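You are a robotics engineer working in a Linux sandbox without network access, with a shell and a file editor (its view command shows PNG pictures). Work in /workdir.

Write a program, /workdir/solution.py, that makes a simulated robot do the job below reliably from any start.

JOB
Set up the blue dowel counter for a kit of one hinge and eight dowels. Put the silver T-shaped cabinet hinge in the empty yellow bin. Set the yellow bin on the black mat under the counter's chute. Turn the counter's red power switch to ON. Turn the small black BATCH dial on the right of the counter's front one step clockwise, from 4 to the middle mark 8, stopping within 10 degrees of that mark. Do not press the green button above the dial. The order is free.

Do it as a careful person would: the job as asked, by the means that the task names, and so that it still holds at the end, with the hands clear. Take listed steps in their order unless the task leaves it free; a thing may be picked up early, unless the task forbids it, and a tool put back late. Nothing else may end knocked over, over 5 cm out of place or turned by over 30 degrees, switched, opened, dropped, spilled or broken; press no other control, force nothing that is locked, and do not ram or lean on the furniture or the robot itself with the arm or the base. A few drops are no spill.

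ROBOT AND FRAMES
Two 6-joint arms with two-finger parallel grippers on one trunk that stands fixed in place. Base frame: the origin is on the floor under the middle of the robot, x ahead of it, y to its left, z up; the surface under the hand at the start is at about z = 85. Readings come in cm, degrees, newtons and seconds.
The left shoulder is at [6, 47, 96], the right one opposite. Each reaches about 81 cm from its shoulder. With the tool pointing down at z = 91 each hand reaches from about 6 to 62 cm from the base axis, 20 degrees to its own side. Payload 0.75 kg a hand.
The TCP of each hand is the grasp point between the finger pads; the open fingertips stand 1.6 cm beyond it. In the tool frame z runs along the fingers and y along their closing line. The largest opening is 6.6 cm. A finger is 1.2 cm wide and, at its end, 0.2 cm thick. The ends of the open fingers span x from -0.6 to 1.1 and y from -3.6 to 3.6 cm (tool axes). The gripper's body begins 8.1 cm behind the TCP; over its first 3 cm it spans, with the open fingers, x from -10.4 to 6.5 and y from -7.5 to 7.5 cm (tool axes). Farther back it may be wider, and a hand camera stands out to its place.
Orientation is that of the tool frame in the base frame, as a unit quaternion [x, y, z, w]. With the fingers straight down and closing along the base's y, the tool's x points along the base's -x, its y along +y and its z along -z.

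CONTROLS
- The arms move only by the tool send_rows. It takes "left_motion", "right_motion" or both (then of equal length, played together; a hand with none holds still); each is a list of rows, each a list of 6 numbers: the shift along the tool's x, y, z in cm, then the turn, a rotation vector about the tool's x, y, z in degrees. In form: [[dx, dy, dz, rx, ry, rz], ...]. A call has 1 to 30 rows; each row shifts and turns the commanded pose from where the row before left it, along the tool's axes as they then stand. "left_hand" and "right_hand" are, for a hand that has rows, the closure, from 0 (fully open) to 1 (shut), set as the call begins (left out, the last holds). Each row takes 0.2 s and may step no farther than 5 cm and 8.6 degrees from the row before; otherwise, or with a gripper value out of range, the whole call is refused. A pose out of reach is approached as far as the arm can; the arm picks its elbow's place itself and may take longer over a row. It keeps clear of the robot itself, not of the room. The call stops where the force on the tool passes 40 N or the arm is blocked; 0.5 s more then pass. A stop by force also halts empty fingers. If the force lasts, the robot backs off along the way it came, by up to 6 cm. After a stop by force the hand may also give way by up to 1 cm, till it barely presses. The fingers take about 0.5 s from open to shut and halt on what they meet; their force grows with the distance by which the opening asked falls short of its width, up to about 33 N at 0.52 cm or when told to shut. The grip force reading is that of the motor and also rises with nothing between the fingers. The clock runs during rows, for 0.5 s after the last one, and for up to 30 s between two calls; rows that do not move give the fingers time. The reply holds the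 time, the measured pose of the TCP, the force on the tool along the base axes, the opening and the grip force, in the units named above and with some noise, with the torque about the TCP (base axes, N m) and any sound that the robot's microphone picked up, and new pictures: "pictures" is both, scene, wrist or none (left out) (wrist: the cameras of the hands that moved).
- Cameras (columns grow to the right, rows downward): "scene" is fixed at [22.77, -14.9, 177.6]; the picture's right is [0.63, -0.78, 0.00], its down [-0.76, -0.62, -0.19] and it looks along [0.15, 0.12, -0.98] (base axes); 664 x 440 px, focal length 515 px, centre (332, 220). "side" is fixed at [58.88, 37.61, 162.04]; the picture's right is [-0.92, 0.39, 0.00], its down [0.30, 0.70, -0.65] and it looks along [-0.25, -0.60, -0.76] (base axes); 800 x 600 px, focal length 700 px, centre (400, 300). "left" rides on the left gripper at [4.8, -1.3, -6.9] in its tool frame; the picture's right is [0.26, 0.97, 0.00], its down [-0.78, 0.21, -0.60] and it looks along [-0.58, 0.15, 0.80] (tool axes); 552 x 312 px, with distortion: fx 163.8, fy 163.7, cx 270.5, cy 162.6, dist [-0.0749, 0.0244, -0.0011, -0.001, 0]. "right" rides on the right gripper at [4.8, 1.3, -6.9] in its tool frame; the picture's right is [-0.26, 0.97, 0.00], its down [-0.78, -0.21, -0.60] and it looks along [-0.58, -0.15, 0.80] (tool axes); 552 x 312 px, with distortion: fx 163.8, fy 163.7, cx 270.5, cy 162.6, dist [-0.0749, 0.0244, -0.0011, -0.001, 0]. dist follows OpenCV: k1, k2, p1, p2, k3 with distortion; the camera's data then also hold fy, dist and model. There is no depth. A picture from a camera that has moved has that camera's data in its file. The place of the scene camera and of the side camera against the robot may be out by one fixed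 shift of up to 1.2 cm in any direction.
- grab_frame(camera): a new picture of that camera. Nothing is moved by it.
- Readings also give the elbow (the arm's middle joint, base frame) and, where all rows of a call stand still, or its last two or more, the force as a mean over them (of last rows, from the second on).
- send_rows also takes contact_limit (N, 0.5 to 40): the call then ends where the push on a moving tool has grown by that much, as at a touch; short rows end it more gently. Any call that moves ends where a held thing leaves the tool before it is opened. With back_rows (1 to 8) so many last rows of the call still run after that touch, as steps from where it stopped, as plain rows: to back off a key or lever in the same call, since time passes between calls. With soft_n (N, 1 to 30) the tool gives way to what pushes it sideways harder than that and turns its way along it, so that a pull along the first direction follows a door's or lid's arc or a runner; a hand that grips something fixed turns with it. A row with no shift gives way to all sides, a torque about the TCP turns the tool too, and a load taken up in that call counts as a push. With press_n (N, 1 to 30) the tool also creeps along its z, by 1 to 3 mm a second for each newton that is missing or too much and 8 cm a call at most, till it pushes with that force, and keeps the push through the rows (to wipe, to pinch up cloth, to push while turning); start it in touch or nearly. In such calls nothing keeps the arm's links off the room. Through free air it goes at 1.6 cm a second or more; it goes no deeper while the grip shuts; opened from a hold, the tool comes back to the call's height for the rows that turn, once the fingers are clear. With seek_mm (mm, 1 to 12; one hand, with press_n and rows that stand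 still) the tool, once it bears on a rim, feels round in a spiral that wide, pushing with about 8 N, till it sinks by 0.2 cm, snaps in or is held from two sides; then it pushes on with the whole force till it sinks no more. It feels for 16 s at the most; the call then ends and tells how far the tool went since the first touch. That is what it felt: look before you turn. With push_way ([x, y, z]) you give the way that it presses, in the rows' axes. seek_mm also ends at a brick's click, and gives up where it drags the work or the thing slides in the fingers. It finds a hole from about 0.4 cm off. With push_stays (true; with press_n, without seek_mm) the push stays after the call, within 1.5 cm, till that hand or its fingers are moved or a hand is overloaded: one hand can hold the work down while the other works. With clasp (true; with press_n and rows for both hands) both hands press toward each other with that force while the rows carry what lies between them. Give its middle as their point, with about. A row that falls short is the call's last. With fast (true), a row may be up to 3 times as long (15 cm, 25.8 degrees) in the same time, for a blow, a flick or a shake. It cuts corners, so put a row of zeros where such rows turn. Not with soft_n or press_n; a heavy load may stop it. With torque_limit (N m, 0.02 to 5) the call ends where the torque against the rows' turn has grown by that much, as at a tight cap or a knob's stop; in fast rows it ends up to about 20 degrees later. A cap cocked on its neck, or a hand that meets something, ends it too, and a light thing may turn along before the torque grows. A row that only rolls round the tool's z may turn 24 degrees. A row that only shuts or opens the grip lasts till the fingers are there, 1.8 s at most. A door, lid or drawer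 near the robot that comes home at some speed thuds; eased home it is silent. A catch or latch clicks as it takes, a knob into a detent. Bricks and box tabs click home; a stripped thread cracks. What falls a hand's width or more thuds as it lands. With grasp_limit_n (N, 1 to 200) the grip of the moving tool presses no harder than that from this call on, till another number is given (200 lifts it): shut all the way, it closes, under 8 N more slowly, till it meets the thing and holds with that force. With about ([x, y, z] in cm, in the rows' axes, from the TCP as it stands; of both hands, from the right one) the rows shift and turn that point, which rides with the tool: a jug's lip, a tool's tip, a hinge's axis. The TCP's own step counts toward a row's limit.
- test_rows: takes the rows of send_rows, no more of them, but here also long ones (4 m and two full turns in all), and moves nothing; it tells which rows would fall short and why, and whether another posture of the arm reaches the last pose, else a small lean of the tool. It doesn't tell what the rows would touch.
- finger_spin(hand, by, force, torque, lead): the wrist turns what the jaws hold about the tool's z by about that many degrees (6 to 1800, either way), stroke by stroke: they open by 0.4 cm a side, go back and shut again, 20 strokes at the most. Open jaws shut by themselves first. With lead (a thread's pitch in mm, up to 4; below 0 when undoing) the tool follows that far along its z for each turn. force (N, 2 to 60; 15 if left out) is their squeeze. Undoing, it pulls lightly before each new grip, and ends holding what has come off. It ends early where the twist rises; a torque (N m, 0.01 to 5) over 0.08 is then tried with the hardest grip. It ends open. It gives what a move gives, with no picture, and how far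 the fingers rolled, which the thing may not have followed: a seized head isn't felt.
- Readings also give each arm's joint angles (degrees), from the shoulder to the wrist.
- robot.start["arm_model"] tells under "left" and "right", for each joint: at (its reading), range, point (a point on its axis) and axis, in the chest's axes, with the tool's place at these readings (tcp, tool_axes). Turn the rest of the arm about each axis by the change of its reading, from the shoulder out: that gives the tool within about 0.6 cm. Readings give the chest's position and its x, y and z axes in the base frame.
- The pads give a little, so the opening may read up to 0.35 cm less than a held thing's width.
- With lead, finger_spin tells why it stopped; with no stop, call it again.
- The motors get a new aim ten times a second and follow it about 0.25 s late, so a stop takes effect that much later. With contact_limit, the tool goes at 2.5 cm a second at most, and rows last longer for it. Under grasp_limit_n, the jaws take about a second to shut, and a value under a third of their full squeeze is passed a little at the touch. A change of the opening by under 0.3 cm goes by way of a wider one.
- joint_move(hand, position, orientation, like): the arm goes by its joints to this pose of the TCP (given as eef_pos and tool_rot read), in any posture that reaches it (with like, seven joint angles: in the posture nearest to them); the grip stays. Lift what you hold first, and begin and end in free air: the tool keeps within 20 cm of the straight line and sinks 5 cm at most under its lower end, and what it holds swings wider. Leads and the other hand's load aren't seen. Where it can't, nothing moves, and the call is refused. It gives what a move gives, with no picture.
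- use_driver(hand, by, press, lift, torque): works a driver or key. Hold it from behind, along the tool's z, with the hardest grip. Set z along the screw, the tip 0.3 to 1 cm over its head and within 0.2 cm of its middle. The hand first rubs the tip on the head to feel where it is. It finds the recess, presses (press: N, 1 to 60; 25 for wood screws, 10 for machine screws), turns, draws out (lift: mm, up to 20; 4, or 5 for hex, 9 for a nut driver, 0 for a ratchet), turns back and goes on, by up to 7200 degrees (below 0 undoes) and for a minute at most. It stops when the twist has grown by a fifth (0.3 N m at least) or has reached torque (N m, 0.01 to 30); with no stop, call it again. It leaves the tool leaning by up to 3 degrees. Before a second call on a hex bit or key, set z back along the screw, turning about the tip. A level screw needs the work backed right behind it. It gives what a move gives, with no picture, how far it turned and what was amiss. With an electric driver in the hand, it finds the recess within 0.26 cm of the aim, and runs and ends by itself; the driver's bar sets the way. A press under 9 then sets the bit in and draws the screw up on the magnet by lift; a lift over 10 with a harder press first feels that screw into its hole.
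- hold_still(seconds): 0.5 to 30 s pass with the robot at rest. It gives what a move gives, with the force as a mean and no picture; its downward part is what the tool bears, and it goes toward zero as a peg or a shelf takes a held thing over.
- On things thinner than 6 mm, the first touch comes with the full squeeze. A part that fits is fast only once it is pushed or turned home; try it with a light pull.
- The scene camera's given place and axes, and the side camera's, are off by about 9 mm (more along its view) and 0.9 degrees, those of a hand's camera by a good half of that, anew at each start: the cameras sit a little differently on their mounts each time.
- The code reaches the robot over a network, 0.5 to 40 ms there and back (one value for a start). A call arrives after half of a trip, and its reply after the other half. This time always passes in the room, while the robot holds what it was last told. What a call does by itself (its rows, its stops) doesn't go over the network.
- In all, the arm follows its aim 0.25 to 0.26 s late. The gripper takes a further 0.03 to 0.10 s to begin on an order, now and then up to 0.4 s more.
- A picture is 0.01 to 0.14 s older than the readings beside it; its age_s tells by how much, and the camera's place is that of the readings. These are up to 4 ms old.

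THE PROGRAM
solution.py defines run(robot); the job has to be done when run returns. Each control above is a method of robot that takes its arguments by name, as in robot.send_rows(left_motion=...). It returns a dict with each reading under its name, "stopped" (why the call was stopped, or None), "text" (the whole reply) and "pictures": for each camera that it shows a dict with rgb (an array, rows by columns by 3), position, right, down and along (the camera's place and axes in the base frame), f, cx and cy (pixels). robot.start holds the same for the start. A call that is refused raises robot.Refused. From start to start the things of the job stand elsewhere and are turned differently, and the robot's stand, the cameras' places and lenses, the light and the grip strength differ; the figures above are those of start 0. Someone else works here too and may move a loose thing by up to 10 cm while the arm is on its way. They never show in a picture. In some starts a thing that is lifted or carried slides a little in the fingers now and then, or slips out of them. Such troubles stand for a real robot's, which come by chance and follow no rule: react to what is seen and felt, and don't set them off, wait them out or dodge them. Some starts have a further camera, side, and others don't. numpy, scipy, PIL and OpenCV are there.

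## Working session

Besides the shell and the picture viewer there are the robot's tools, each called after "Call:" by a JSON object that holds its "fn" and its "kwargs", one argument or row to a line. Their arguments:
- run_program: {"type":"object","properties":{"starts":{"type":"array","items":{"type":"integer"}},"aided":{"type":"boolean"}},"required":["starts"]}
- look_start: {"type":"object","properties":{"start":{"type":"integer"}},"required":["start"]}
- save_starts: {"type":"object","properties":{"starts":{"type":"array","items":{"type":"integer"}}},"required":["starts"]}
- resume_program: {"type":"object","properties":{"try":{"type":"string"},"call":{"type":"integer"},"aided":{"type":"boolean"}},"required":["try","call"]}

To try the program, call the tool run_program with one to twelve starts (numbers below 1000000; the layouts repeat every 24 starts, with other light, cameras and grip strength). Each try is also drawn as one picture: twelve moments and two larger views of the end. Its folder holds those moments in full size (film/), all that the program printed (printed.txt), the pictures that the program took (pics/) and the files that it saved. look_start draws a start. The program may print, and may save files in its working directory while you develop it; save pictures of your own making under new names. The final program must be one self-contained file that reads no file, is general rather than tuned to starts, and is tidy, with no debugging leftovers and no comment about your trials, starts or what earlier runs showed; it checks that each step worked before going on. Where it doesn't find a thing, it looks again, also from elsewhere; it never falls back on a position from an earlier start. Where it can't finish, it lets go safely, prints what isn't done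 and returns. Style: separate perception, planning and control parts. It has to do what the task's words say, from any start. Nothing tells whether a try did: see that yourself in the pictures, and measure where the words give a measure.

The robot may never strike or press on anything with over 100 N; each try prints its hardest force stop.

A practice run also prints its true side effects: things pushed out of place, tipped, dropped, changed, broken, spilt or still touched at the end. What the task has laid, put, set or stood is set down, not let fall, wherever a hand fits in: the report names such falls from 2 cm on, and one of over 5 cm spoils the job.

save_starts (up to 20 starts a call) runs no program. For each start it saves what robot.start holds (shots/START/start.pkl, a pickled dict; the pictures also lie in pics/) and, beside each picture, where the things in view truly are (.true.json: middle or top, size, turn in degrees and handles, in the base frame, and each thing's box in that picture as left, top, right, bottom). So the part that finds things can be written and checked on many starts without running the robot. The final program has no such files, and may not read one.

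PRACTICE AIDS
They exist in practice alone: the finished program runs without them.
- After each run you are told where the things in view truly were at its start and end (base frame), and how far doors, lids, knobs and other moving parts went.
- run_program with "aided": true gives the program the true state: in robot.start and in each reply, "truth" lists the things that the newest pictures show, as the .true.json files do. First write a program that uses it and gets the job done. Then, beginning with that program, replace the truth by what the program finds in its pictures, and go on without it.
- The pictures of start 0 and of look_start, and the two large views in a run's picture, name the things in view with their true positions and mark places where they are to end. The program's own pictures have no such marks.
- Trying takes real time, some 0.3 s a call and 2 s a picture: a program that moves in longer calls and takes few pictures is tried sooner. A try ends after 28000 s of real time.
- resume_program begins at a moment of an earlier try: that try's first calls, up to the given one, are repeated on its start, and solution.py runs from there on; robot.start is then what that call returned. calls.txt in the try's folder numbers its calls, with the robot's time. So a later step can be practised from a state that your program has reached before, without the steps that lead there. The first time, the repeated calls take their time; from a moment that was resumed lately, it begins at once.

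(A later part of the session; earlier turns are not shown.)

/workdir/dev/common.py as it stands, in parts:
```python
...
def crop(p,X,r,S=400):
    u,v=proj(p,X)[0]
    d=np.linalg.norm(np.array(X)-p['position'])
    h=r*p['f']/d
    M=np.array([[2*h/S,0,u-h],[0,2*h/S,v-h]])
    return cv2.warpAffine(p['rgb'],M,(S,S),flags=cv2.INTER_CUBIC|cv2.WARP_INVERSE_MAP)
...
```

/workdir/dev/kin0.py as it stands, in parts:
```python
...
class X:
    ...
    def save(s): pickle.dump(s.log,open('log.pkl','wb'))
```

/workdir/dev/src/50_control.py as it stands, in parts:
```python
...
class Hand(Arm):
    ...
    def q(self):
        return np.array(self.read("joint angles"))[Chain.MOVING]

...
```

View /tmp/k263.png

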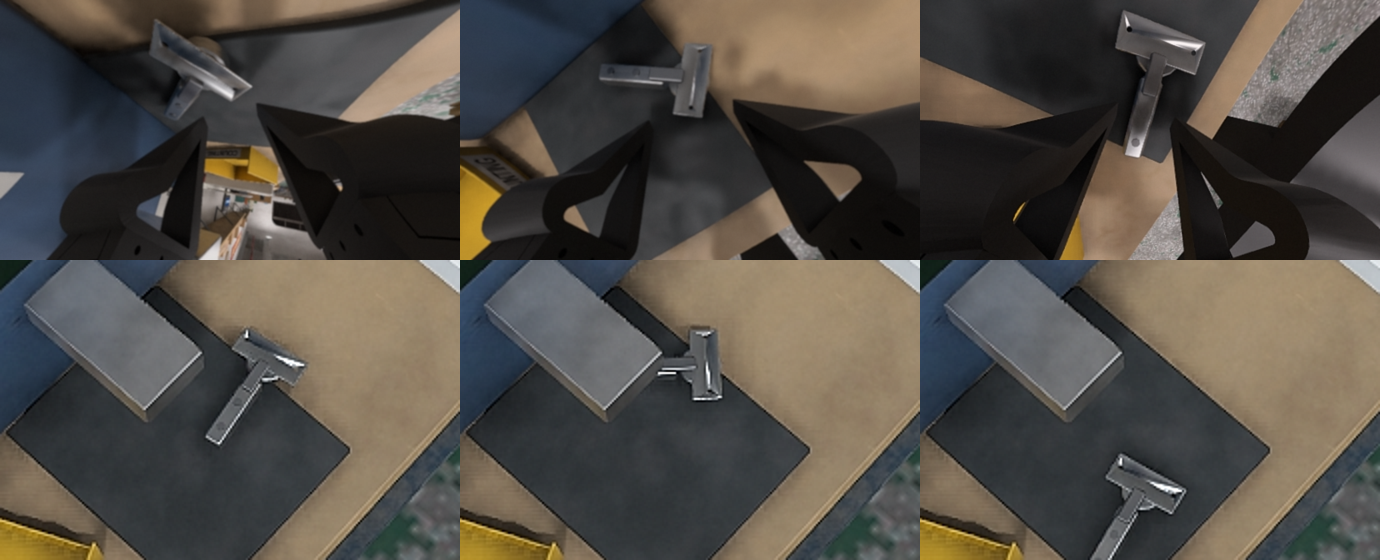

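Call:
{"fn": "run_program", "kwargs": {
  "starts": [1212,1213,1214,1215,1216,1217,1218,1219,1220,1221,1222,1223]
}}

```text
start 1212: the program ran to its end; ended at 228 s after 180 calls; force stops 0; side effects: none; picture: runs/022_start1212/film.png
truly, at the start (base frame, cm): cup hinge middle [39.5, 2.1, 86.5], turned 19.0 degrees; counting bin middle [42.7, 24.9, 87.5], turned 176.0 degrees; dowel counter mat top [44.8, -5.0, 85.8], turned -90.0 degrees; dowel counter power switch middle [54.5, 6.5, 99.0], turned to 0.0 degrees (shut 0.0, open 90.0); dowel counter batch dial middle [54.5, -16.5, 99.0], turned to 0.0 degrees (shut 0.0, open 120.0); cup hinge cup middle [34.5, 0.4, 86.5], turned to -0.0 degrees (shut 0.0, open 100.0); dowel counter count button middle [54.8, -18.0, 107.5], slid to -0.0 (shut 0.0, open 0.5); angle bracket middle [37.2, 40.0, 86.8], turned -147.0 degrees; angle bracket middle [44.2, 42.3, 86.8], turned -115.0 degrees; angle bracket middle [39.9, 44.1, 86.8], turned 25.0 degrees; kit a bag middle [41.8, -37.0, 85.2]
truly, at the end (base frame, cm): cup hinge middle [46.5, -5.5, 86.9], turned -19.0 degrees; counting bin middle [44.5, -4.7, 88.3], turned 90.0 degrees; dowel counter mat top [44.8, -5.0, 85.8], turned -90.0 degrees; dowel counter power switch middle [54.5, 6.5, 99.0], turned to 89.2 degrees (shut 0.0, open 90.0); dowel counter batch dial middle [54.5, -16.5, 99.0], turned to 59.7 degrees (shut 0.0, open 120.0); counting scale article dial middle [38.6, 61.0, 93.8], turned to 0.0 degrees (shut 0.0, open 120.0); angle bracket middle [39.9, 44.1, 86.8], turned 25.0 degrees; angle bracket middle [37.2, 40.0, 86.8], turned -147.0 degrees; sealer arm middle [57.8, -68.8, 102.6], turned to -0.0 degrees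 (shut 0.0, open 24.0); angle bracket middle [44.2, 42.3, 86.8], turned -115.0 degrees; scale pan middle [55.8, 70.0, 94.6], slid to -0.0 (shut -0.3, open 1.4); kit a bag middle [41.8, -37.0, 85.2]
truly, parts that move: dowel counter power switch turns from 0 (shut) to 90 (open) degrees: 0 at the start, 0 to 89.2 on the way, 89.2 at the end; dowel counter batch dial turns from 0 (shut) to 120 (open) degrees: 0 at the start, 0 to 59.7 on the way, 59.7 at the end; cup hinge cup turns from 0 (shut) to 100 (open) degrees: -0 at the start, -0 to -0 on the way, 0 at the end; dowel counter count button slides from 0 (shut) to 5 (open) mm: -0 at the start, -0 to -0 on the way, -0 at the end; counting scale article dial turns from 0 (shut) to 120 (open) degrees: 0 at the start, 0 to 0 on the way, 0 at the end; scale pan slides from -3 (shut) to 14 (open) mm: -0 at the start, -0 to -0 on the way, -0 at the end; counting scale tare button slides from 0 (shut) to 5 (open) mm: -0 at the start, -0 to -0 on the way, -0 at the end; sealer arm turns from 0 (shut) to 24 (open) degrees: -0 at the start, -0 to -0 on the way, -0 at the end
Done: turn the batch dial to 8
Done: put the hinge in the bin
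Done: set the bin on the mat
Done: turn the power switch on

start 1213: the program ran to its end; ended at 282 s after 224 calls; force stops 0; side effects: none; picture: runs/022_start1213/film.png
truly, at the start (base frame, cm): cup hinge middle [41.3, -12.3, 86.5], turned -161.0 degrees; counting bin middle [46.7, 20.5, 87.5], turned 104.0 degrees; dowel counter mat top [44.8, -5.0, 85.8], turned -90.0 degrees; dowel counter power switch middle [54.5, 6.5, 99.0], turned to 0.0 degrees (shut 0.0, open 90.0); dowel counter batch dial middle [54.5, -16.5, 99.0], turned to 0.0 degrees (shut 0.0, open 120.0); dowel counter count button middle [54.8, -18.0, 107.5], slid to -0.0 (shut 0.0, open 0.5); cup hinge cup middle [46.3, -10.6, 86.5], turned to -0.0 degrees (shut 0.0, open 100.0); kit a bag middle [41.8, -37.0, 85.2]; angle bracket middle [37.2, 40.0, 86.8], turned -147.0 degrees; angle bracket middle [44.2, 42.3, 86.8], turned -115.0 degrees; angle bracket middle [39.9, 44.1, 86.8], turned 25.0 degrees
truly, at the end (base frame, cm): cup hinge middle [42.5, -4.5, 86.9], turned 180.0 degrees; counting bin middle [44.5, -5.4, 88.3], turned 90.0 degrees; dowel counter mat top [44.8, -5.0, 85.8], turned -90.0 degrees; dowel counter power switch middle [54.5, 6.5, 99.0], turned to 90.0 degrees (shut 0.0, open 90.0); dowel counter batch dial middle [54.5, -16.5, 99.0], turned to 59.7 degrees (shut 0.0, open 120.0); counting scale article dial middle [38.6, 61.0, 93.8], turned to 0.0 degrees (shut 0.0, open 120.0); angle bracket middle [39.9, 44.1, 86.8], turned 25.0 degrees; angle bracket middle [37.2, 40.0, 86.8], turned -147.0 degrees; counting scale tare button middle [38.8, 80.0, 93.5], slid to -0.0 (shut 0.0, open 0.5); sealer arm middle [57.8, -68.8,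 102.6], turned to -0.0 degrees (shut 0.0, open 24.0); angle bracket middle [44.2, 42.3, 86.8], turned -115.0 degrees; scale pan middle [55.8, 70.0, 94.6], slid to -0.0 (shut -0.3, open 1.4); kit a bag middle [41.8, -37.0, 85.2]
truly, parts that move: dowel counter power switch turns from 0 (shut) to 90 (open) degrees: 0 at the start, 0 to 90 on the way, 90 at the end; dowel counter batch dial turns from 0 (shut) to 120 (open) degrees: 0 at the start, 0 to 59.7 on the way, 59.7 at the end; dowel counter count button slides from 0 (shut) to 5 (open) mm: -0 at the start, -0 to -0 on the way, -0 at the end; cup hinge cup turns from 0 (shut) to 100 (open) degrees: -0 at the start, -0 to -0 on the way, 0 at the end; counting scale article dial turns from 0 (shut) to 120 (open) degrees: 0 at the start, 0 to 0 on the way, 0 at the end; counting scale tare button slides from 0 (shut) to 5 (open) mm: -0 at the start, -0 to -0 on the way, -0 at the end; scale pan slides from -3 (shut) to 14 (open) mm: -0 at the start, -0 to -0 on the way, -0 at the end; sealer arm turns from 0 (shut) to 24 (open) degrees: -0 at the start, -0 to -0 on the way, -0 at the end
Done: turn the batch dial to 8
Done: put the hinge in the bin
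Done: set the bin on the mat
Done: turn the power switch on

start 1214: the program ran to its end; ended at 311 s after 228 calls; force stops 0; side effects: none; picture: runs/022_start1214/film.png
truly, at the start (base frame, cm): cup hinge middle [38.8, -12.9, 86.5], turned -47.0 degrees; counting bin middle [46.2, 9.7, 87.5], turned -25.0 degrees; dowel counter mat top [44.8, -15.0, 85.8], turned -90.0 degrees; dowel counter power switch middle [54.5, -3.5, 99.0], turned to 0.0 degrees (shut 0.0, open 90.0); dowel counter batch dial middle [54.5, -26.5, 99.0], turned to 0.0 degrees (shut 0.0, open 120.0); cup hinge cup middle [35.2, -9.1, 86.5], turned to -0.0 degrees (shut 0.0, open 100.0); dowel counter count button middle [54.8, -28.0, 107.5], slid to -0.0 (shut 0.0, open 0.5); angle bracket middle [37.2, 30.0, 86.8], turned -147.0 degrees; angle bracket middle [44.2, 32.3, 86.8], turned -115.0 degrees; angle bracket middle [39.9, 34.1, 86.8], turned 25.0 degrees; kit a bag middle [41.8, -47.0, 85.2]
truly, at the end (base frame, cm): cup hinge middle [45.0, -16.3, 86.9], turned -79.0 degrees; counting bin middle [44.7, -15.1, 88.3], turned -90.0 degrees; dowel counter mat top [44.8, -15.0, 85.8], turned -90.0 degrees; dowel counter power switch middle [54.5, -3.5, 99.0], turned to 89.5 degrees (shut 0.0, open 90.0); dowel counter batch dial middle [54.5, -26.5, 99.0], turned to 59.9 degrees (shut 0.0, open 120.0); kit a bag middle [41.8, -47.0, 85.2]; scale pan middle [55.8, 60.0, 94.6], slid to -0.0 (shut -0.3, open 1.4); angle bracket middle [39.9, 34.1, 86.8], turned 25.0 degrees; dowel counter count button middle [54.8, -28.0, 107.5], slid to -0.0 (shut 0.0, open 0.5); angle bracket middle [37.2, 30.0, 86.8], turned -147.0 degrees; sealer arm middle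 [57.8, -78.8, 102.6], turned to -0.0 degrees (shut 0.0, open 24.0); angle bracket middle [44.2, 32.3, 86.8], turned -115.0 degrees
truly, parts that move: dowel counter power switch turns from 0 (shut) to 90 (open) degrees: 0 at the start, 0 to 89.5 on the way, 89.5 at the end; dowel counter batch dial turns from 0 (shut) to 120 (open) degrees: 0 at the start, 0 to 59.9 on the way, 59.9 at the end; cup hinge cup turns from 0 (shut) to 100 (open) degrees: -0 at the start, -0 to 0.1 on the way, 0 at the end; dowel counter count button slides from 0 (shut) to 5 (open) mm: -0 at the start, -0 to -0 on the way, -0 at the end; counting scale article dial turns from 0 (shut) to 120 (open) degrees: 0 at the start, 0 to 0 on the way, 0 at the end; counting scale tare button slides from 0 (shut) to 5 (open) mm: -0 at the start, -0 to -0 on the way, -0 at the end; scale pan slides from -3 (shut) to 14 (open) mm: -0 at the start, -0 to -0 on the way, -0 at the end; sealer arm turns from 0 (shut) to 24 (open) degrees: -0 at the start, -0 to -0 on the way, -0 at the end
Done: turn the batch dial to 8
Done: put the hinge in the bin
Done: set the bin on the mat
Done: turn the power switch on

start 1215: the program ran to its end; ended at 257 s after 182 calls; force stops 0; side effects: none; picture: runs/022_start1215/film.png
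truly, at the start (base frame, cm): cup hinge middle [37.1, -8.0, 86.5], turned -35.0 degrees; counting bin middle [52.0, 25.8, 87.5], turned -124.0 degrees; dowel counter mat top [44.8, -5.0, 85.8], turned -90.0 degrees; dowel counter power switch middle [54.5, 6.5, 99.0], turned to 0.0 degrees (shut 0.0, open 90.0); dowel counter batch dial middle [54.5, -16.5, 99.0], turned to 0.0 degrees (shut 0.0, open 120.0); cup hinge cup middle [32.8, -5.0, 86.5], turned to -0.0 degrees (shut 0.0, open 100.0); dowel counter count button middle [54.8, -18.0, 107.5], slid to -0.0 (shut 0.0, open 0.5); angle bracket middle [37.2, 40.0, 86.8], turned -147.0 degrees; kit a bag middle [41.8, -37.0, 85.2]; angle bracket middle [44.2, 42.3, 86.8], turned -115.0 degrees; angle bracket middle [39.9, 44.1, 86.8], turned 25.0 degrees
truly, at the end (base frame, cm): cup hinge middle [46.1, -3.3, 86.9], turned 39.0 degrees; counting bin middle [44.6, -5.1, 88.3], turned -90.0 degrees; dowel counter mat top [44.8, -5.0, 85.8], turned -90.0 degrees; dowel counter power switch middle [54.5, 6.5, 99.0], turned to 89.9 degrees (shut 0.0, open 90.0); dowel counter batch dial middle [54.5, -16.5, 99.0], turned to 60.0 degrees (shut 0.0, open 120.0); angle bracket middle [39.9, 44.1, 86.8], turned 25.0 degrees; angle bracket middle [37.2, 40.0, 86.8], turned -147.0 degrees; sealer arm middle [57.8, -68.8, 102.6], turned to -0.0 degrees (shut 0.0, open 24.0); angle bracket middle [44.2, 42.3, 86.8], turned -115.0 degrees; scale pan middle [55.8, 70.0, 94.6], slid to -0.0 (shut -0.3, open 1.4); kit a bag middle [41.8, -37.0, 85.2]
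truly, parts that move: dowel counter power switch turns from 0 (shut) to 90 (open) degrees: 0 at the start, 0 to 89.9 on the way, 89.9 at the end; dowel counter batch dial turns from 0 (shut) to 120 (open) degrees: 0 at the start, 0 to 60 on the way, 60 at the end; cup hinge cup turns from 0 (shut) to 100 (open) degrees: -0 at the start, -0 to -0 on the way, -0 at the end; dowel counter count button slides from 0 (shut) to 5 (open) mm: -0 at the start, -0 to -0 on the way, -0 at the end; counting scale article dial turns from 0 (shut) to 120 (open) degrees: 0 at the start, 0 to 0 on the way, 0 at the end; counting scale tare button slides from 0 (shut) to 5 (open) mm: -0 at the start, -0 to -0 on the way, -0 at the end; scale pan slides from -3 (shut) to 14 (open) mm: -0 at the start, -0 to -0 on the way, -0 at the end; sealer arm turns from 0 (shut) to 24 (open) degrees: -0 at the start, -0 to -0 on the way, -0 at the end
Done: turn the batch dial to 8
Done: put the hinge in the bin
Done: set the bin on the mat
Done: turn the power switch on

start 1216: the program ran to its end; ended at 382 s after 273 calls; force stops 0; side effects: none; picture: runs/022_start1216/film.png
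truly, at the start (base frame, cm): cup hinge middle [45.0, -2.5, 86.5], turned -160.0 degrees; counting bin middle [49.2, 21.6, 87.5], turned 128.0 degrees; dowel counter mat top [49.8, 0.0, 85.8], turned -90.0 degrees; dowel counter power switch middle [59.4, 11.5, 99.0], turned to 0.0 degrees (shut 0.0, open 90.0); dowel counter batch dial middle [59.5, -11.5, 99.0], turned to 0.0 degrees (shut 0.0, open 120.0); dowel counter count button middle [59.8, -13.0, 107.5], slid to -0.0 (shut 0.0, open 0.5); cup hinge cup middle [50.0, -0.7, 86.5], turned to -0.0 degrees (shut 0.0, open 100.0); kit a bag middle [46.8, -32.0, 85.2]; angle bracket middle [42.1, 45.0, 86.8], turned -147.0 degrees
truly, at the end (base frame, cm): cup hinge middle [47.6, 0.8, 86.9], turned 160.0 degrees; counting bin middle [49.6, 0.2, 88.3], turned 91.0 degrees; dowel counter mat top [49.8, 0.0, 85.8], turned -90.0 degrees; dowel counter power switch middle [59.4, 11.5, 99.0], turned to 90.0 degrees (shut 0.0, open 90.0); dowel counter batch dial middle [59.5, -11.5, 99.0], turned to 60.0 degrees (shut 0.0, open 120.0); angle bracket middle [42.1, 45.0, 86.8], turned -147.0 degrees; angle bracket middle [44.9, 49.1, 86.8], turned 25.0 degrees; angle bracket middle [49.2, 47.3, 86.8], turned -115.0 degrees; sealer arm middle [62.8, -63.8, 102.6], turned to -0.0 degrees (shut 0.0, open 24.0); kit a bag middle [46.8, -32.0, 85.2]; scale pan middle [60.8, 75.0, 94.6], slid to -0.0 (shut -0.3, open 1.4)
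truly, parts that move: dowel counter power switch turns from 0 (shut) to 90 (open) degrees: 0 at the start, 0 to 90 on the way, 90 at the end; dowel counter batch dial turns from 0 (shut) to 120 (open) degrees: 0 at the start, 0 to 60 on the way, 60 at the end; dowel counter count button slides from 0 (shut) to 5 (open) mm: -0 at the start, -0 to -0 on the way, -0 at the end; cup hinge cup turns from 0 (shut) to 100 (open) degrees: -0 at the start, -0 to -0 on the way, 0 at the end; scale pan slides from -3 (shut) to 14 (open) mm: -0 at the start, -0 to -0 on the way, -0 at the end; sealer arm turns from 0 (shut) to 24 (open) degrees: -0 at the start, -0 to -0 on the way, -0 at the end; counting scale article dial turns from 0 (shut) to 120 (open) degrees: 0 at the start, 0 to 0 on the way, 0 at the end; counting scale tare button slides from 0 (shut) to 5 (open) mm: -0 at the start, -0 to -0 on the way, -0 at the end
Setback: the hinge or its goal isn't seen where the hand can get at it.
Setback: the left arm stopped: stopped in row 11 (left hand): the held thing left the tool; the commanded pose is now the measured one.
Done: turn the batch dial to 8
Done: put the hinge in the bin
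Done: set the bin on the mat
Done: turn the power switch on

start 1217: the program ran to its end; ended at 217 s after 173 calls; force stops 0; side effects: none; picture: runs/022_start1217/film.png
truly, at the start (base frame, cm): cup hinge middle [43.8, 10.8, 86.5], turned -63.0 degrees; counting bin middle [39.0, 34.7, 87.5], turned -2.0 degrees; dowel counter mat top [44.8, 5.0, 85.8], turned -90.0 degrees; dowel counter power switch middle [54.5, 16.5, 99.0], turned to 0.0 degrees (shut 0.0, open 90.0); dowel counter batch dial middle [54.5, -6.5, 99.0], turned to 0.0 degrees (shut 0.0, open 120.0); cup hinge cup middle [41.4, 15.6, 86.5], turned to -0.0 degrees (shut 0.0, open 100.0); angle bracket middle [37.2, 50.0, 86.8], turned -147.0 degrees; sealer arm middle [57.8, -58.8, 102.6], turned to -0.0 degrees (shut 0.0, open 24.0); angle bracket middle [44.2, 52.3, 86.8], turned -115.0 degrees; angle bracket middle [39.9, 54.1, 86.8], turned 25.0 degrees; kit a bag middle [41.8, -27.0, 85.2]; dowel counter count button middle [54.8, -8.0, 107.5], slid to -0.0 (shut 0.0, open 0.5)
truly, at the end (base frame, cm): cup hinge middle [42.5, 4.3, 86.9], turned -161.0 degrees; counting bin middle [44.2, 5.1, 88.3], turned -91.0 degrees; dowel counter mat top [44.8, 5.0, 85.8], turned -90.0 degrees; dowel counter power switch middle [54.5, 16.5, 99.0], turned to 90.0 degrees (shut 0.0, open 90.0); dowel counter batch dial middle [54.5, -6.5, 99.0], turned to 61.0 degrees (shut 0.0, open 120.0); counting scale article dial middle [38.6, 71.0, 93.8], turned to 0.0 degrees (shut 0.0, open 120.0); angle bracket middle [37.2, 50.0, 86.8], turned -147.0 degrees; angle bracket middle [39.9, 54.1, 86.8], turned 25.0 degrees; sealer arm middle [57.8, -58.8, 102.6], turned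 to -0.0 degrees (shut 0.0, open 24.0); angle bracket middle [44.2, 52.3, 86.8], turned -115.0 degrees; scale pan middle [55.8, 80.0, 94.6], slid to -0.0 (shut -0.3, open 1.4); kit a bag middle [41.8, -27.0, 85.2]
truly, parts that move: dowel counter power switch turns from 0 (shut) to 90 (open) degrees: 0 at the start, 0 to 90 on the way, 90 at the end; dowel counter batch dial turns from 0 (shut) to 120 (open) degrees: 0 at the start, 0 to 61 on the way, 61 at the end; cup hinge cup turns from 0 (shut) to 100 (open) degrees: -0 at the start, -0 to -0 on the way, 0 at the end; sealer arm turns from 0 (shut) to 24 (open) degrees: -0 at the start, -0 to -0 on the way, -0 at the end; dowel counter count button slides from 0 (shut) to 5 (open) mm: -0 at the start, -0 to -0 on the way, -0 at the end; counting scale article dial turns from 0 (shut) to 120 (open) degrees: 0 at the start, 0 to 0 on the way, 0 at the end; counting scale tare button slides from 0 (shut) to 5 (open) mm: -0 at the start, -0 to -0 on the way, -0 at the end; scale pan slides from -3 (shut) to 14 (open) mm: -0 at the start, -0 to -0 on the way, -0 at the end
Done: turn the batch dial to 8
Done: put the hinge in the bin
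Done: set the bin on the mat
Done: turn the power switch on

start 1218: the program ran to its end; ended at 287 s after 222 calls; force stops 0; side effects: none; picture: runs/022_start1218/film.png
truly, at the start (base frame, cm): cup hinge middle [50.8, -10.8, 86.5], turned -145.0 degrees; counting bin middle [47.4, 14.5, 87.5], turned 158.0 degrees; dowel counter mat top [54.8, -5.0, 85.8], turned -90.0 degrees; dowel counter power switch middle [64.5, 6.5, 99.0], turned to 0.0 degrees (shut 0.0, open 90.0); dowel counter batch dial middle [64.5, -16.5, 99.0], turned to 0.0 degrees (shut 0.0, open 120.0); cup hinge cup middle [55.1, -7.7, 86.5], turned to -0.0 degrees (shut 0.0, open 100.0); angle bracket middle [47.2, 40.0, 86.8], turned -147.0 degrees; sealer arm middle [67.8, -68.8, 102.6], turned to -0.0 degrees (shut 0.0, open 24.0)
truly, at the end (base frame, cm): cup hinge middle [52.5, -4.2, 86.9], turned 160.0 degrees; counting bin middle [54.5, -5.0, 88.3], turned 90.0 degrees; dowel counter mat top [54.8, -5.0, 85.8], turned -90.0 degrees; dowel counter power switch middle [64.5, 6.5, 99.0], turned to 90.0 degrees (shut 0.0, open 90.0); dowel counter batch dial middle [64.5, -16.5, 99.0], turned to 60.3 degrees (shut 0.0, open 120.0); counting scale article dial middle [48.6, 61.0, 93.8], turned to 0.0 degrees (shut 0.0, open 120.0); angle bracket middle [47.2, 40.0, 86.8], turned -147.0 degrees; angle bracket middle [49.9, 44.1, 86.8], turned 25.0 degrees; counting scale tare button middle [48.8, 80.0, 93.5], slid to -0.0 (shut 0.0, open 0.5); angle bracket middle [54.2, 42.3, 86.8], turned -115.0 degrees; kit a bag middle [51.8, -37.0, 85.2]; sealer arm middle [67.8, -68.8, 102.6], turned to -0.0 degrees (shut 0.0, open 24.0)
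truly, parts that move: dowel counter power switch turns from 0 (shut) to 90 (open) degrees: 0 at the start, 0 to 90 on the way, 90 at the end; dowel counter batch dial turns from 0 (shut) to 120 (open) degrees: 0 at the start, 0 to 60.3 on the way, 60.3 at the end; cup hinge cup turns from 0 (shut) to 100 (open) degrees: -0 at the start, -0 to -0 on the way, 0 at the end; sealer arm turns from 0 (shut) to 24 (open) degrees: -0 at the start, -0 to -0 on the way, -0 at the end; counting scale article dial turns from 0 (shut) to 120 (open) degrees: 0 at the start, 0 to 0 on the way, 0 at the end; counting scale tare button slides from 0 (shut) to 5 (open) mm: -0 at the start, -0 to -0 on the way, -0 at the end; dowel counter count button slides from 0 (shut) to 5 (open) mm: -0 at the start, -0 to -0 on the way, -0 at the end; scale pan slides from -3 (shut) to 14 (open) mm: -0 at the start, -0 to -0 on the way, -0 at the end
Done: turn the batch dial to 8
Done: put the hinge in the bin
Done: set the bin on the mat
Done: turn the power switch on

start 1219: the program ran to its end; ended at 249 s after 166 calls; force stops 0; side effects: none; picture: runs/022_start1219/film.png
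truly, at the start (base frame, cm): cup hinge middle [44.4, -31.1, 86.5], turned 34.0 degrees; counting bin middle [44.1, -4.2, 87.5], turned 110.0 degrees; dowel counter mat top [44.8, -25.0, 85.8], turned -90.0 degrees; dowel counter power switch middle [54.5, -13.5, 99.0], turned to 0.0 degrees (shut 0.0, open 90.0); dowel counter batch dial middle [54.5, -36.5, 99.0], turned to 0.0 degrees (shut 0.0, open 120.0); counting scale article dial middle [38.6, 41.0, 93.8], turned to 0.0 degrees (shut 0.0, open 120.0); counting scale tare button middle [38.8, 60.0, 93.5], slid to -0.0 (shut 0.0, open 0.5); scale pan middle [55.8, 50.0, 94.6], slid to -0.0 (shut -0.3, open 1.4); dowel counter count button middle [54.8, -38.0, 107.5], slid to -0.0 (shut 0.0, open 0.5); cup hinge cup middle [40.0, -34.0, 86.5], turned to -0.0 degrees (shut 0.0, open 100.0); kit a bag middle [41.8, -57.0, 85.2]; angle bracket middle [39.9, 24.1, 86.8], turned 25.0 degrees; angle bracket middle [44.2, 22.3, 86.8], turned -115.0 degrees; angle bracket middle [37.2, 20.0, 86.8], turned -147.0 degrees; kit b bag middle [62.8, -57.0, 85.2]
truly, at the end (base frame, cm): cup hinge middle [45.5, -23.3, 86.9], turned 61.0 degrees; counting bin middle [44.4, -25.2, 88.3], turned 90.0 degrees; dowel counter mat top [44.8, -25.0, 85.8], turned -90.0 degrees; dowel counter power switch middle [54.5, -13.5, 99.0], turned to 90.0 degrees (shut 0.0, open 90.0); dowel counter batch dial middle [54.5, -36.5, 99.0], turned to 59.9 degrees (shut 0.0, open 120.0); counting scale tare button middle [38.8, 60.0, 93.5], slid to -0.0 (shut 0.0, open 0.5); counting scale article dial middle [38.6, 41.0, 93.8], turned to 0.0 degrees (shut 0.0, open 120.0); dowel counter count button middle [54.8, -38.0, 107.5], slid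 to -0.0 (shut 0.0, open 0.5); kit a bag middle [41.8, -57.0, 85.2]; scale pan middle [55.8, 50.0, 94.6], slid to -0.0 (shut -0.3, open 1.4); cup hinge cup middle [42.9, -27.9, 86.9], turned to 0.0 degrees (shut 0.0, open 100.0)
truly, parts that move: dowel counter power switch turns from 0 (shut) to 90 (open) degrees: 0 at the start, 0 to 90 on the way, 90 at the end; dowel counter batch dial turns from 0 (shut) to 120 (open) degrees: 0 at the start, 0 to 59.9 on the way, 59.9 at the end; counting scale article dial turns from 0 (shut) to 120 (open) degrees: 0 at the start, 0 to 0 on the way, 0 at the end; counting scale tare button slides from 0 (shut) to 5 (open) mm: -0 at the start, -0 to -0 on the way, -0 at the end; scale pan slides from -3 (shut) to 14 (open) mm: -0 at the start, -0 to -0 on the way, -0 at the end; dowel counter count button slides from 0 (shut) to 5 (open) mm: -0 at the start, -0 to -0 on the way, -0 at the end; cup hinge cup turns from 0 (shut) to 100 (open) degrees: -0 at the start, -0 to -0 on the way, 0 at the end; sealer arm turns from 0 (shut) to 24 (open) degrees: -0 at the start, -0 to -0 on the way, -0 at the end
Done: turn the batch dial to 8
Done: put the hinge in the bin
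Done: set the bin on the mat
Done: turn the power switch on

start 1220: the program ran to its end; ended at 329 s after 247 calls; force stops 0; side effects: none; picture: runs/022_start1220/film.png
truly, at the start (base frame, cm): cup hinge middle [46.9, -15.9, 86.5], turned -151.0 degrees; counting bin middle [47.0, 10.1, 87.5], turned -88.0 degrees; dowel counter mat top [49.8, -10.0, 85.8], turned -90.0 degrees; dowel counter power switch middle [59.5, 1.5, 99.0], turned to 0.0 degrees (shut 0.0, open 90.0); dowel counter batch dial middle [59.5, -21.5, 99.0], turned to 0.0 degrees (shut 0.0, open 120.0); dowel counter count button middle [59.8, -23.0, 107.5], slid to -0.0 (shut 0.0, open 0.5); cup hinge cup middle [51.5, -13.3, 86.5], turned to -0.0 degrees (shut 0.0, open 100.0); kit a bag middle [46.8, -42.0, 85.2]; angle bracket middle [42.2, 35.0, 86.8], turned -147.0 degrees; angle bracket middle [49.2, 37.3, 86.8], turned -115.0 degrees; angle bracket middle [44.9, 39.1, 86.8], turned 25.0 degrees
truly, at the end (base frame, cm): cup hinge middle [47.5, -9.9, 86.9], turned 179.0 degrees; counting bin middle [49.6, -10.2, 88.3], turned -91.0 degrees; dowel counter mat top [49.8, -10.0, 85.8], turned -90.0 degrees; dowel counter power switch middle [59.5, 1.5, 99.0], turned to 90.0 degrees (shut 0.0, open 90.0); dowel counter batch dial middle [59.5, -21.5, 99.0], turned to 59.9 degrees (shut 0.0, open 120.0); counting scale article dial middle [43.6, 56.0, 93.8], turned to 0.0 degrees (shut 0.0, open 120.0); counting scale tare button middle [43.8, 75.0, 93.5], slid to -0.0 (shut 0.0, open 0.5); angle bracket middle [44.9, 39.1, 86.8], turned 25.0 degrees; angle bracket middle [42.2, 35.0, 86.8], turned -147.0 degrees; kit a bag middle [46.8, -42.0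, 85.2]; scale pan middle [60.8, 65.0, 94.6], slid to -0.0 (shut -0.3, open 1.4); angle bracket middle [49.2, 37.3, 86.8], turned -115.0 degrees; sealer arm middle [62.8, -73.8, 102.6], turned to -0.0 degrees (shut 0.0, open 24.0)
truly, parts that move: dowel counter power switch turns from 0 (shut) to 90 (open) degrees: 0 at the start, 0 to 90 on the way, 90 at the end; dowel counter batch dial turns from 0 (shut) to 120 (open) degrees: 0 at the start, 0 to 59.9 on the way, 59.9 at the end; dowel counter count button slides from 0 (shut) to 5 (open) mm: -0 at the start, -0 to -0 on the way, -0 at the end; cup hinge cup turns from 0 (shut) to 100 (open) degrees: -0 at the start, -0 to -0 on the way, 0 at the end; counting scale article dial turns from 0 (shut) to 120 (open) degrees: 0 at the start, 0 to 0 on the way, 0 at the end; counting scale tare button slides from 0 (shut) to 5 (open) mm: -0 at the start, -0 to -0 on the way, -0 at the end; scale pan slides from -3 (shut) to 14 (open) mm: -0 at the start, -0 to -0 on the way, -0 at the end; sealer arm turns from 0 (shut) to 24 (open) degrees: -0 at the start, -0 to -0 on the way, -0 at the end
Setback: the hinge or its goal isn't seen where the hand can get at it.
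Done: turn the batch dial to 8
Done: put the hinge in the bin
Done: set the bin on the mat
Done: turn the power switch on

start 1221: the program ran to its end; ended at 445 s after 307 calls; force stops 0; side effects: none; picture: runs/022_start1221/film.png
truly, at the start (base frame, cm): cup hinge middle [39.0, -8.3, 86.5], turned -42.0 degrees; counting bin middle [36.5, 26.1, 87.5], turned 21.0 degrees; dowel counter mat top [44.8, -5.0, 85.8], turned -90.0 degrees; dowel counter power switch middle [54.5, 6.5, 99.0], turned to 0.0 degrees (shut 0.0, open 90.0); dowel counter batch dial middle [54.5, -16.5, 99.0], turned to 0.0 degrees (shut 0.0, open 120.0); cup hinge cup middle [35.1, -4.8, 86.5], turned to -0.0 degrees (shut 0.0, open 100.0); dowel counter count button middle [54.8, -18.0, 107.5], slid to -0.0 (shut 0.0, open 0.5); angle bracket middle [37.2, 40.0, 86.8], turned -147.0 degrees; kit a bag middle [41.8, -37.0, 85.2]; angle bracket middle [44.2, 42.3, 86.8], turned -115.0 degrees; angle bracket middle [39.9, 44.1, 86.8], turned 25.0 degrees
truly, at the end (base frame, cm): cup hinge middle [45.3, -3.0, 87.0], turned 62.0 degrees; counting bin middle [44.7, -4.9, 88.3], turned 91.0 degrees; dowel counter mat top [44.8, -5.0, 85.8], turned -90.0 degrees; dowel counter power switch middle [54.5, 6.5, 99.0], turned to 90.0 degrees (shut 0.0, open 90.0); dowel counter batch dial middle [54.5, -16.5, 99.0], turned to 59.7 degrees (shut 0.0, open 120.0); counting scale article dial middle [38.6, 61.0, 93.8], turned to 0.0 degrees (shut 0.0, open 120.0); angle bracket middle [39.9, 44.1, 86.8], turned 25.0 degrees; angle bracket middle [37.2, 40.0, 86.8], turned -147.0 degrees; sealer arm middle [57.8, -68.8, 102.6], turned to -0.0 degrees (shut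 0.0, open 24.0); angle bracket middle [44.2, 42.3, 86.8], turned -115.0 degrees; kit a bag middle [41.8, -37.0, 85.2]
truly, parts that move: dowel counter power switch turns from 0 (shut) to 90 (open) degrees: 0 at the start, 0 to 90 on the way, 90 at the end; dowel counter batch dial turns from 0 (shut) to 120 (open) degrees: 0 at the start, 0 to 59.7 on the way, 59.7 at the end; cup hinge cup turns from 0 (shut) to 100 (open) degrees: -0 at the start, -0 to 1.3 on the way, 0.5 at the end; dowel counter count button slides from 0 (shut) to 5 (open) mm: -0 at the start, -0 to -0 on the way, -0 at the end; counting scale article dial turns from 0 (shut) to 120 (open) degrees: 0 at the start, 0 to 0 on the way, 0 at the end; counting scale tare button slides from 0 (shut) to 5 (open) mm: -0 at the start, -0 to -0 on the way, -0 at the end; scale pan slides from -3 (shut) to 14 (open) mm: -0 at the start, -0 to -0 on the way, -0 at the end; sealer arm turns from 0 (shut) to 24 (open) degrees: -0 at the start, -0 to -0 on the way, -0 at the end
Setback: the hinge isn't where it was.
Setback: the left arm stopped: stopped in row 19 (left hand): the held thing left the tool; the commanded pose is now the measured one.
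Setback: the left arm stopped: stopped in row 9 (left hand): the held thing left the tool; the commanded pose is now the measured one.
Done: turn the batch dial to 8
Done: put the hinge in the bin
Done: set the bin on the mat
Done: turn the power switch on

start 1222: the program ran to its end; ended at 292 s after 218 calls; force stops 0; side effects: none; picture: runs/022_start1222/film.png
truly, at the start (base frame, cm): cup hinge middle [40.3, -11.2, 86.5], turned -64.0 degrees; counting bin middle [48.8, 23.9, 87.5], turned -107.0 degrees; dowel counter mat top [44.8, -5.0, 85.8], turned -90.0 degrees; dowel counter power switch middle [54.5, 6.5, 99.0], turned to 0.0 degrees (shut 0.0, open 90.0); dowel counter batch dial middle [54.5, -16.5, 99.0], turned to 0.0 degrees (shut 0.0, open 120.0); cup hinge cup middle [37.9, -6.4, 86.5], turned to -0.0 degrees (shut 0.0, open 100.0); dowel counter count button middle [54.8, -18.0, 107.5], slid to -0.0 (shut 0.0, open 0.5); angle bracket middle [37.2, 40.0, 86.8], turned -147.0 degrees; angle bracket middle [44.2, 42.3, 86.8], turned -115.0 degrees; angle bracket middle [39.9, 44.1, 86.8], turned 25.0 degrees; kit a bag middle [41.8, -37.0, 85.2]
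truly, at the end (base frame, cm): cup hinge middle [42.8, -5.7, 86.9], turned -160.0 degrees; counting bin middle [44.3, -5.0, 88.3], turned -90.0 degrees; dowel counter mat top [44.8, -5.0, 85.8], turned -90.0 degrees; dowel counter power switch middle [54.5, 6.5, 99.0], turned to 90.0 degrees (shut 0.0, open 90.0); dowel counter batch dial middle [54.5, -16.5, 99.0], turned to 60.5 degrees (shut 0.0, open 120.0); counting scale article dial middle [38.6, 61.0, 93.8], turned to 0.0 degrees (shut 0.0, open 120.0); angle bracket middle [39.9, 44.1, 86.8], turned 25.0 degrees; angle bracket middle [37.2, 40.0, 86.8], turned -147.0 degrees; counting scale tare button middle [38.8, 80.0, 93.5], slid to -0.0 (shut 0.0, open 0.5); sealer arm middle [57.8, -68.8, 102.6], turned to -0.0 degrees (shut 0.0, open 24.0); angle bracket middle [44.2, 42.3, 86.8], turned -115.0 degrees; scale pan middle [55.8, 70.0, 94.6], slid to -0.0 (shut -0.3, open 1.4); kit a bag middle [41.8, -37.0, 85.2]
truly, parts that move: dowel counter power switch turns from 0 (shut) to 90 (open) degrees: 0 at the start, 0 to 90 on the way, 90 at the end; dowel counter batch dial turns from 0 (shut) to 120 (open) degrees: 0 at the start, 0 to 60.5 on the way, 60.5 at the end; cup hinge cup turns from 0 (shut) to 100 (open) degrees: -0 at the start, -0 to -0 on the way, 0 at the end; dowel counter count button slides from 0 (shut) to 5 (open) mm: -0 at the start, -0 to -0 on the way, -0 at the end; counting scale article dial turns from 0 (shut) to 120 (open) degrees: 0 at the start, 0 to 0 on the way, 0 at the end; counting scale tare button slides from 0 (shut) to 5 (open) mm: -0 at the start, -0 to -0 on the way, -0 at the end; scale pan slides from -3 (shut) to 14 (open) mm: -0 at the start, -0 to -0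 on the way, -0 at the end; sealer arm turns from 0 (shut) to 24 (open) degrees: -0 at the start, -0 to -0 on the way, -0 at the end
Done: turn the batch dial to 8
Done: put the hinge in the bin
Done: set the bin on the mat
Done: turn the power switch on

start 1223: the program ran to its end; ended at 348 s after 250 calls; force stops 0; side effects: none; picture: runs/022_start1223/film.png
truly, at the start (base frame, cm): cup hinge middle [47.9, -4.6, 86.5], turned 99.0 degrees; counting bin middle [50.7, 21.1, 87.5], turned 25.0 degrees; dowel counter mat top [49.8, 0.0, 85.8], turned -90.0 degrees; dowel counter power switch middle [59.5, 11.5, 99.0], turned to 0.0 degrees (shut 0.0, open 90.0); dowel counter batch dial middle [59.5, -11.5, 99.0], turned to 0.0 degrees (shut 0.0, open 120.0); cup hinge cup middle [48.8, -9.8, 86.5], turned to -0.0 degrees (shut 0.0, open 100.0); dowel counter count button middle [59.8, -13.0, 107.5], slid to -0.0 (shut 0.0, open 0.5); kit a bag middle [46.8, -32.0, 85.2]; angle bracket middle [42.2, 45.0, 86.8], turned -147.0 degrees
truly, at the end (base frame, cm): cup hinge middle [48.5, 1.6, 86.9], turned 121.0 degrees; counting bin middle [49.6, -0.1, 88.3], turned 90.0 degrees; dowel counter mat top [49.8, 0.0, 85.8], turned -90.0 degrees; dowel counter power switch middle [59.5, 11.5, 99.0], turned to 90.0 degrees (shut 0.0, open 90.0); dowel counter batch dial middle [59.5, -11.5, 99.0], turned to 59.3 degrees (shut 0.0, open 120.0); angle bracket middle [42.2, 45.0, 86.8], turned -147.0 degrees; angle bracket middle [44.9, 49.1, 86.8], turned 25.0 degrees; angle bracket middle [49.2, 47.3, 86.8], turned -115.0 degrees; sealer arm middle [62.8, -63.8, 102.6], turned to -0.0 degrees (shut 0.0, open 24.0); kit a bag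 middle [46.8, -32.0, 85.2]
truly, parts that move: dowel counter power switch turns from 0 (shut) to 90 (open) degrees: 0 at the start, 0 to 90 on the way, 90 at the end; dowel counter batch dial turns from 0 (shut) to 120 (open) degrees: 0 at the start, 0 to 59.3 on the way, 59.3 at the end; cup hinge cup turns from 0 (shut) to 100 (open) degrees: -0 at the start, -0 to -0 on the way, 0 at the end; dowel counter count button slides from 0 (shut) to 5 (open) mm: -0 at the start, -0 to -0 on the way, -0 at the end; scale pan slides from -3 (shut) to 14 (open) mm: -0 at the start, -0 to -0 on the way, -0 at the end; sealer arm turns from 0 (shut) to 24 (open) degrees: -0 at the start, -0 to -0 on the way, -0 at the end; counting scale article dial turns from 0 (shut) to 120 (open) degrees: 0 at the start, 0 to 0 on the way, 0 at the end; counting scale tare button slides from 0 (shut) to 5 (open) mm: -0 at the start, -0 to -0 on the way, -0 at the end
Done: turn the batch dial to 8
Done: put the hinge in the bin
Done: set the bin on the mat
Done: turn the power switch on
```

```bash
cd /workdir/runs; python - <<'E'
from PIL import Image, ImageDraw
import glob,os
o=Image.new('RGB',(1400,400))
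for r,s in enumerate(('022_start1216','022_start1221')):
    P=sorted(os.path.basename(p) for p in glob.glob(s+'/pics/*.png'))
    sv=[p for i,p in enumerate(P) if 'scene' in p and int(p[:3])>20 and not any(('left' in q or 'right' in q) and int(q[:3])-int(p[:3])<=2 for q in P[i+1:i+3])]
    print(s,sv)
    for i,p in enumerate(sv[:7]):
        m=Image.open(f'{s}/pics/{p}').crop((90,40,490,440)).resize((200,200)); ImageDraw.Draw(m).text((3,3),p[:3],fill='white'); o.paste(m,(i*200,r*200))
o.save('/tmp/slips.png')
E
```

```text
022_start1216 ['068_scene.png', '128_scene.png', '176_scene.png', '205_scene.png', '237_scene.png', '271_scene.png', '302_scene.png']
022_start1221 ['070_scene.png', '123_scene.png', '161_scene.png', '207_scene.png', '236_scene.png', '266_scene.png', '302_scene.png', '334_scene.png']
```

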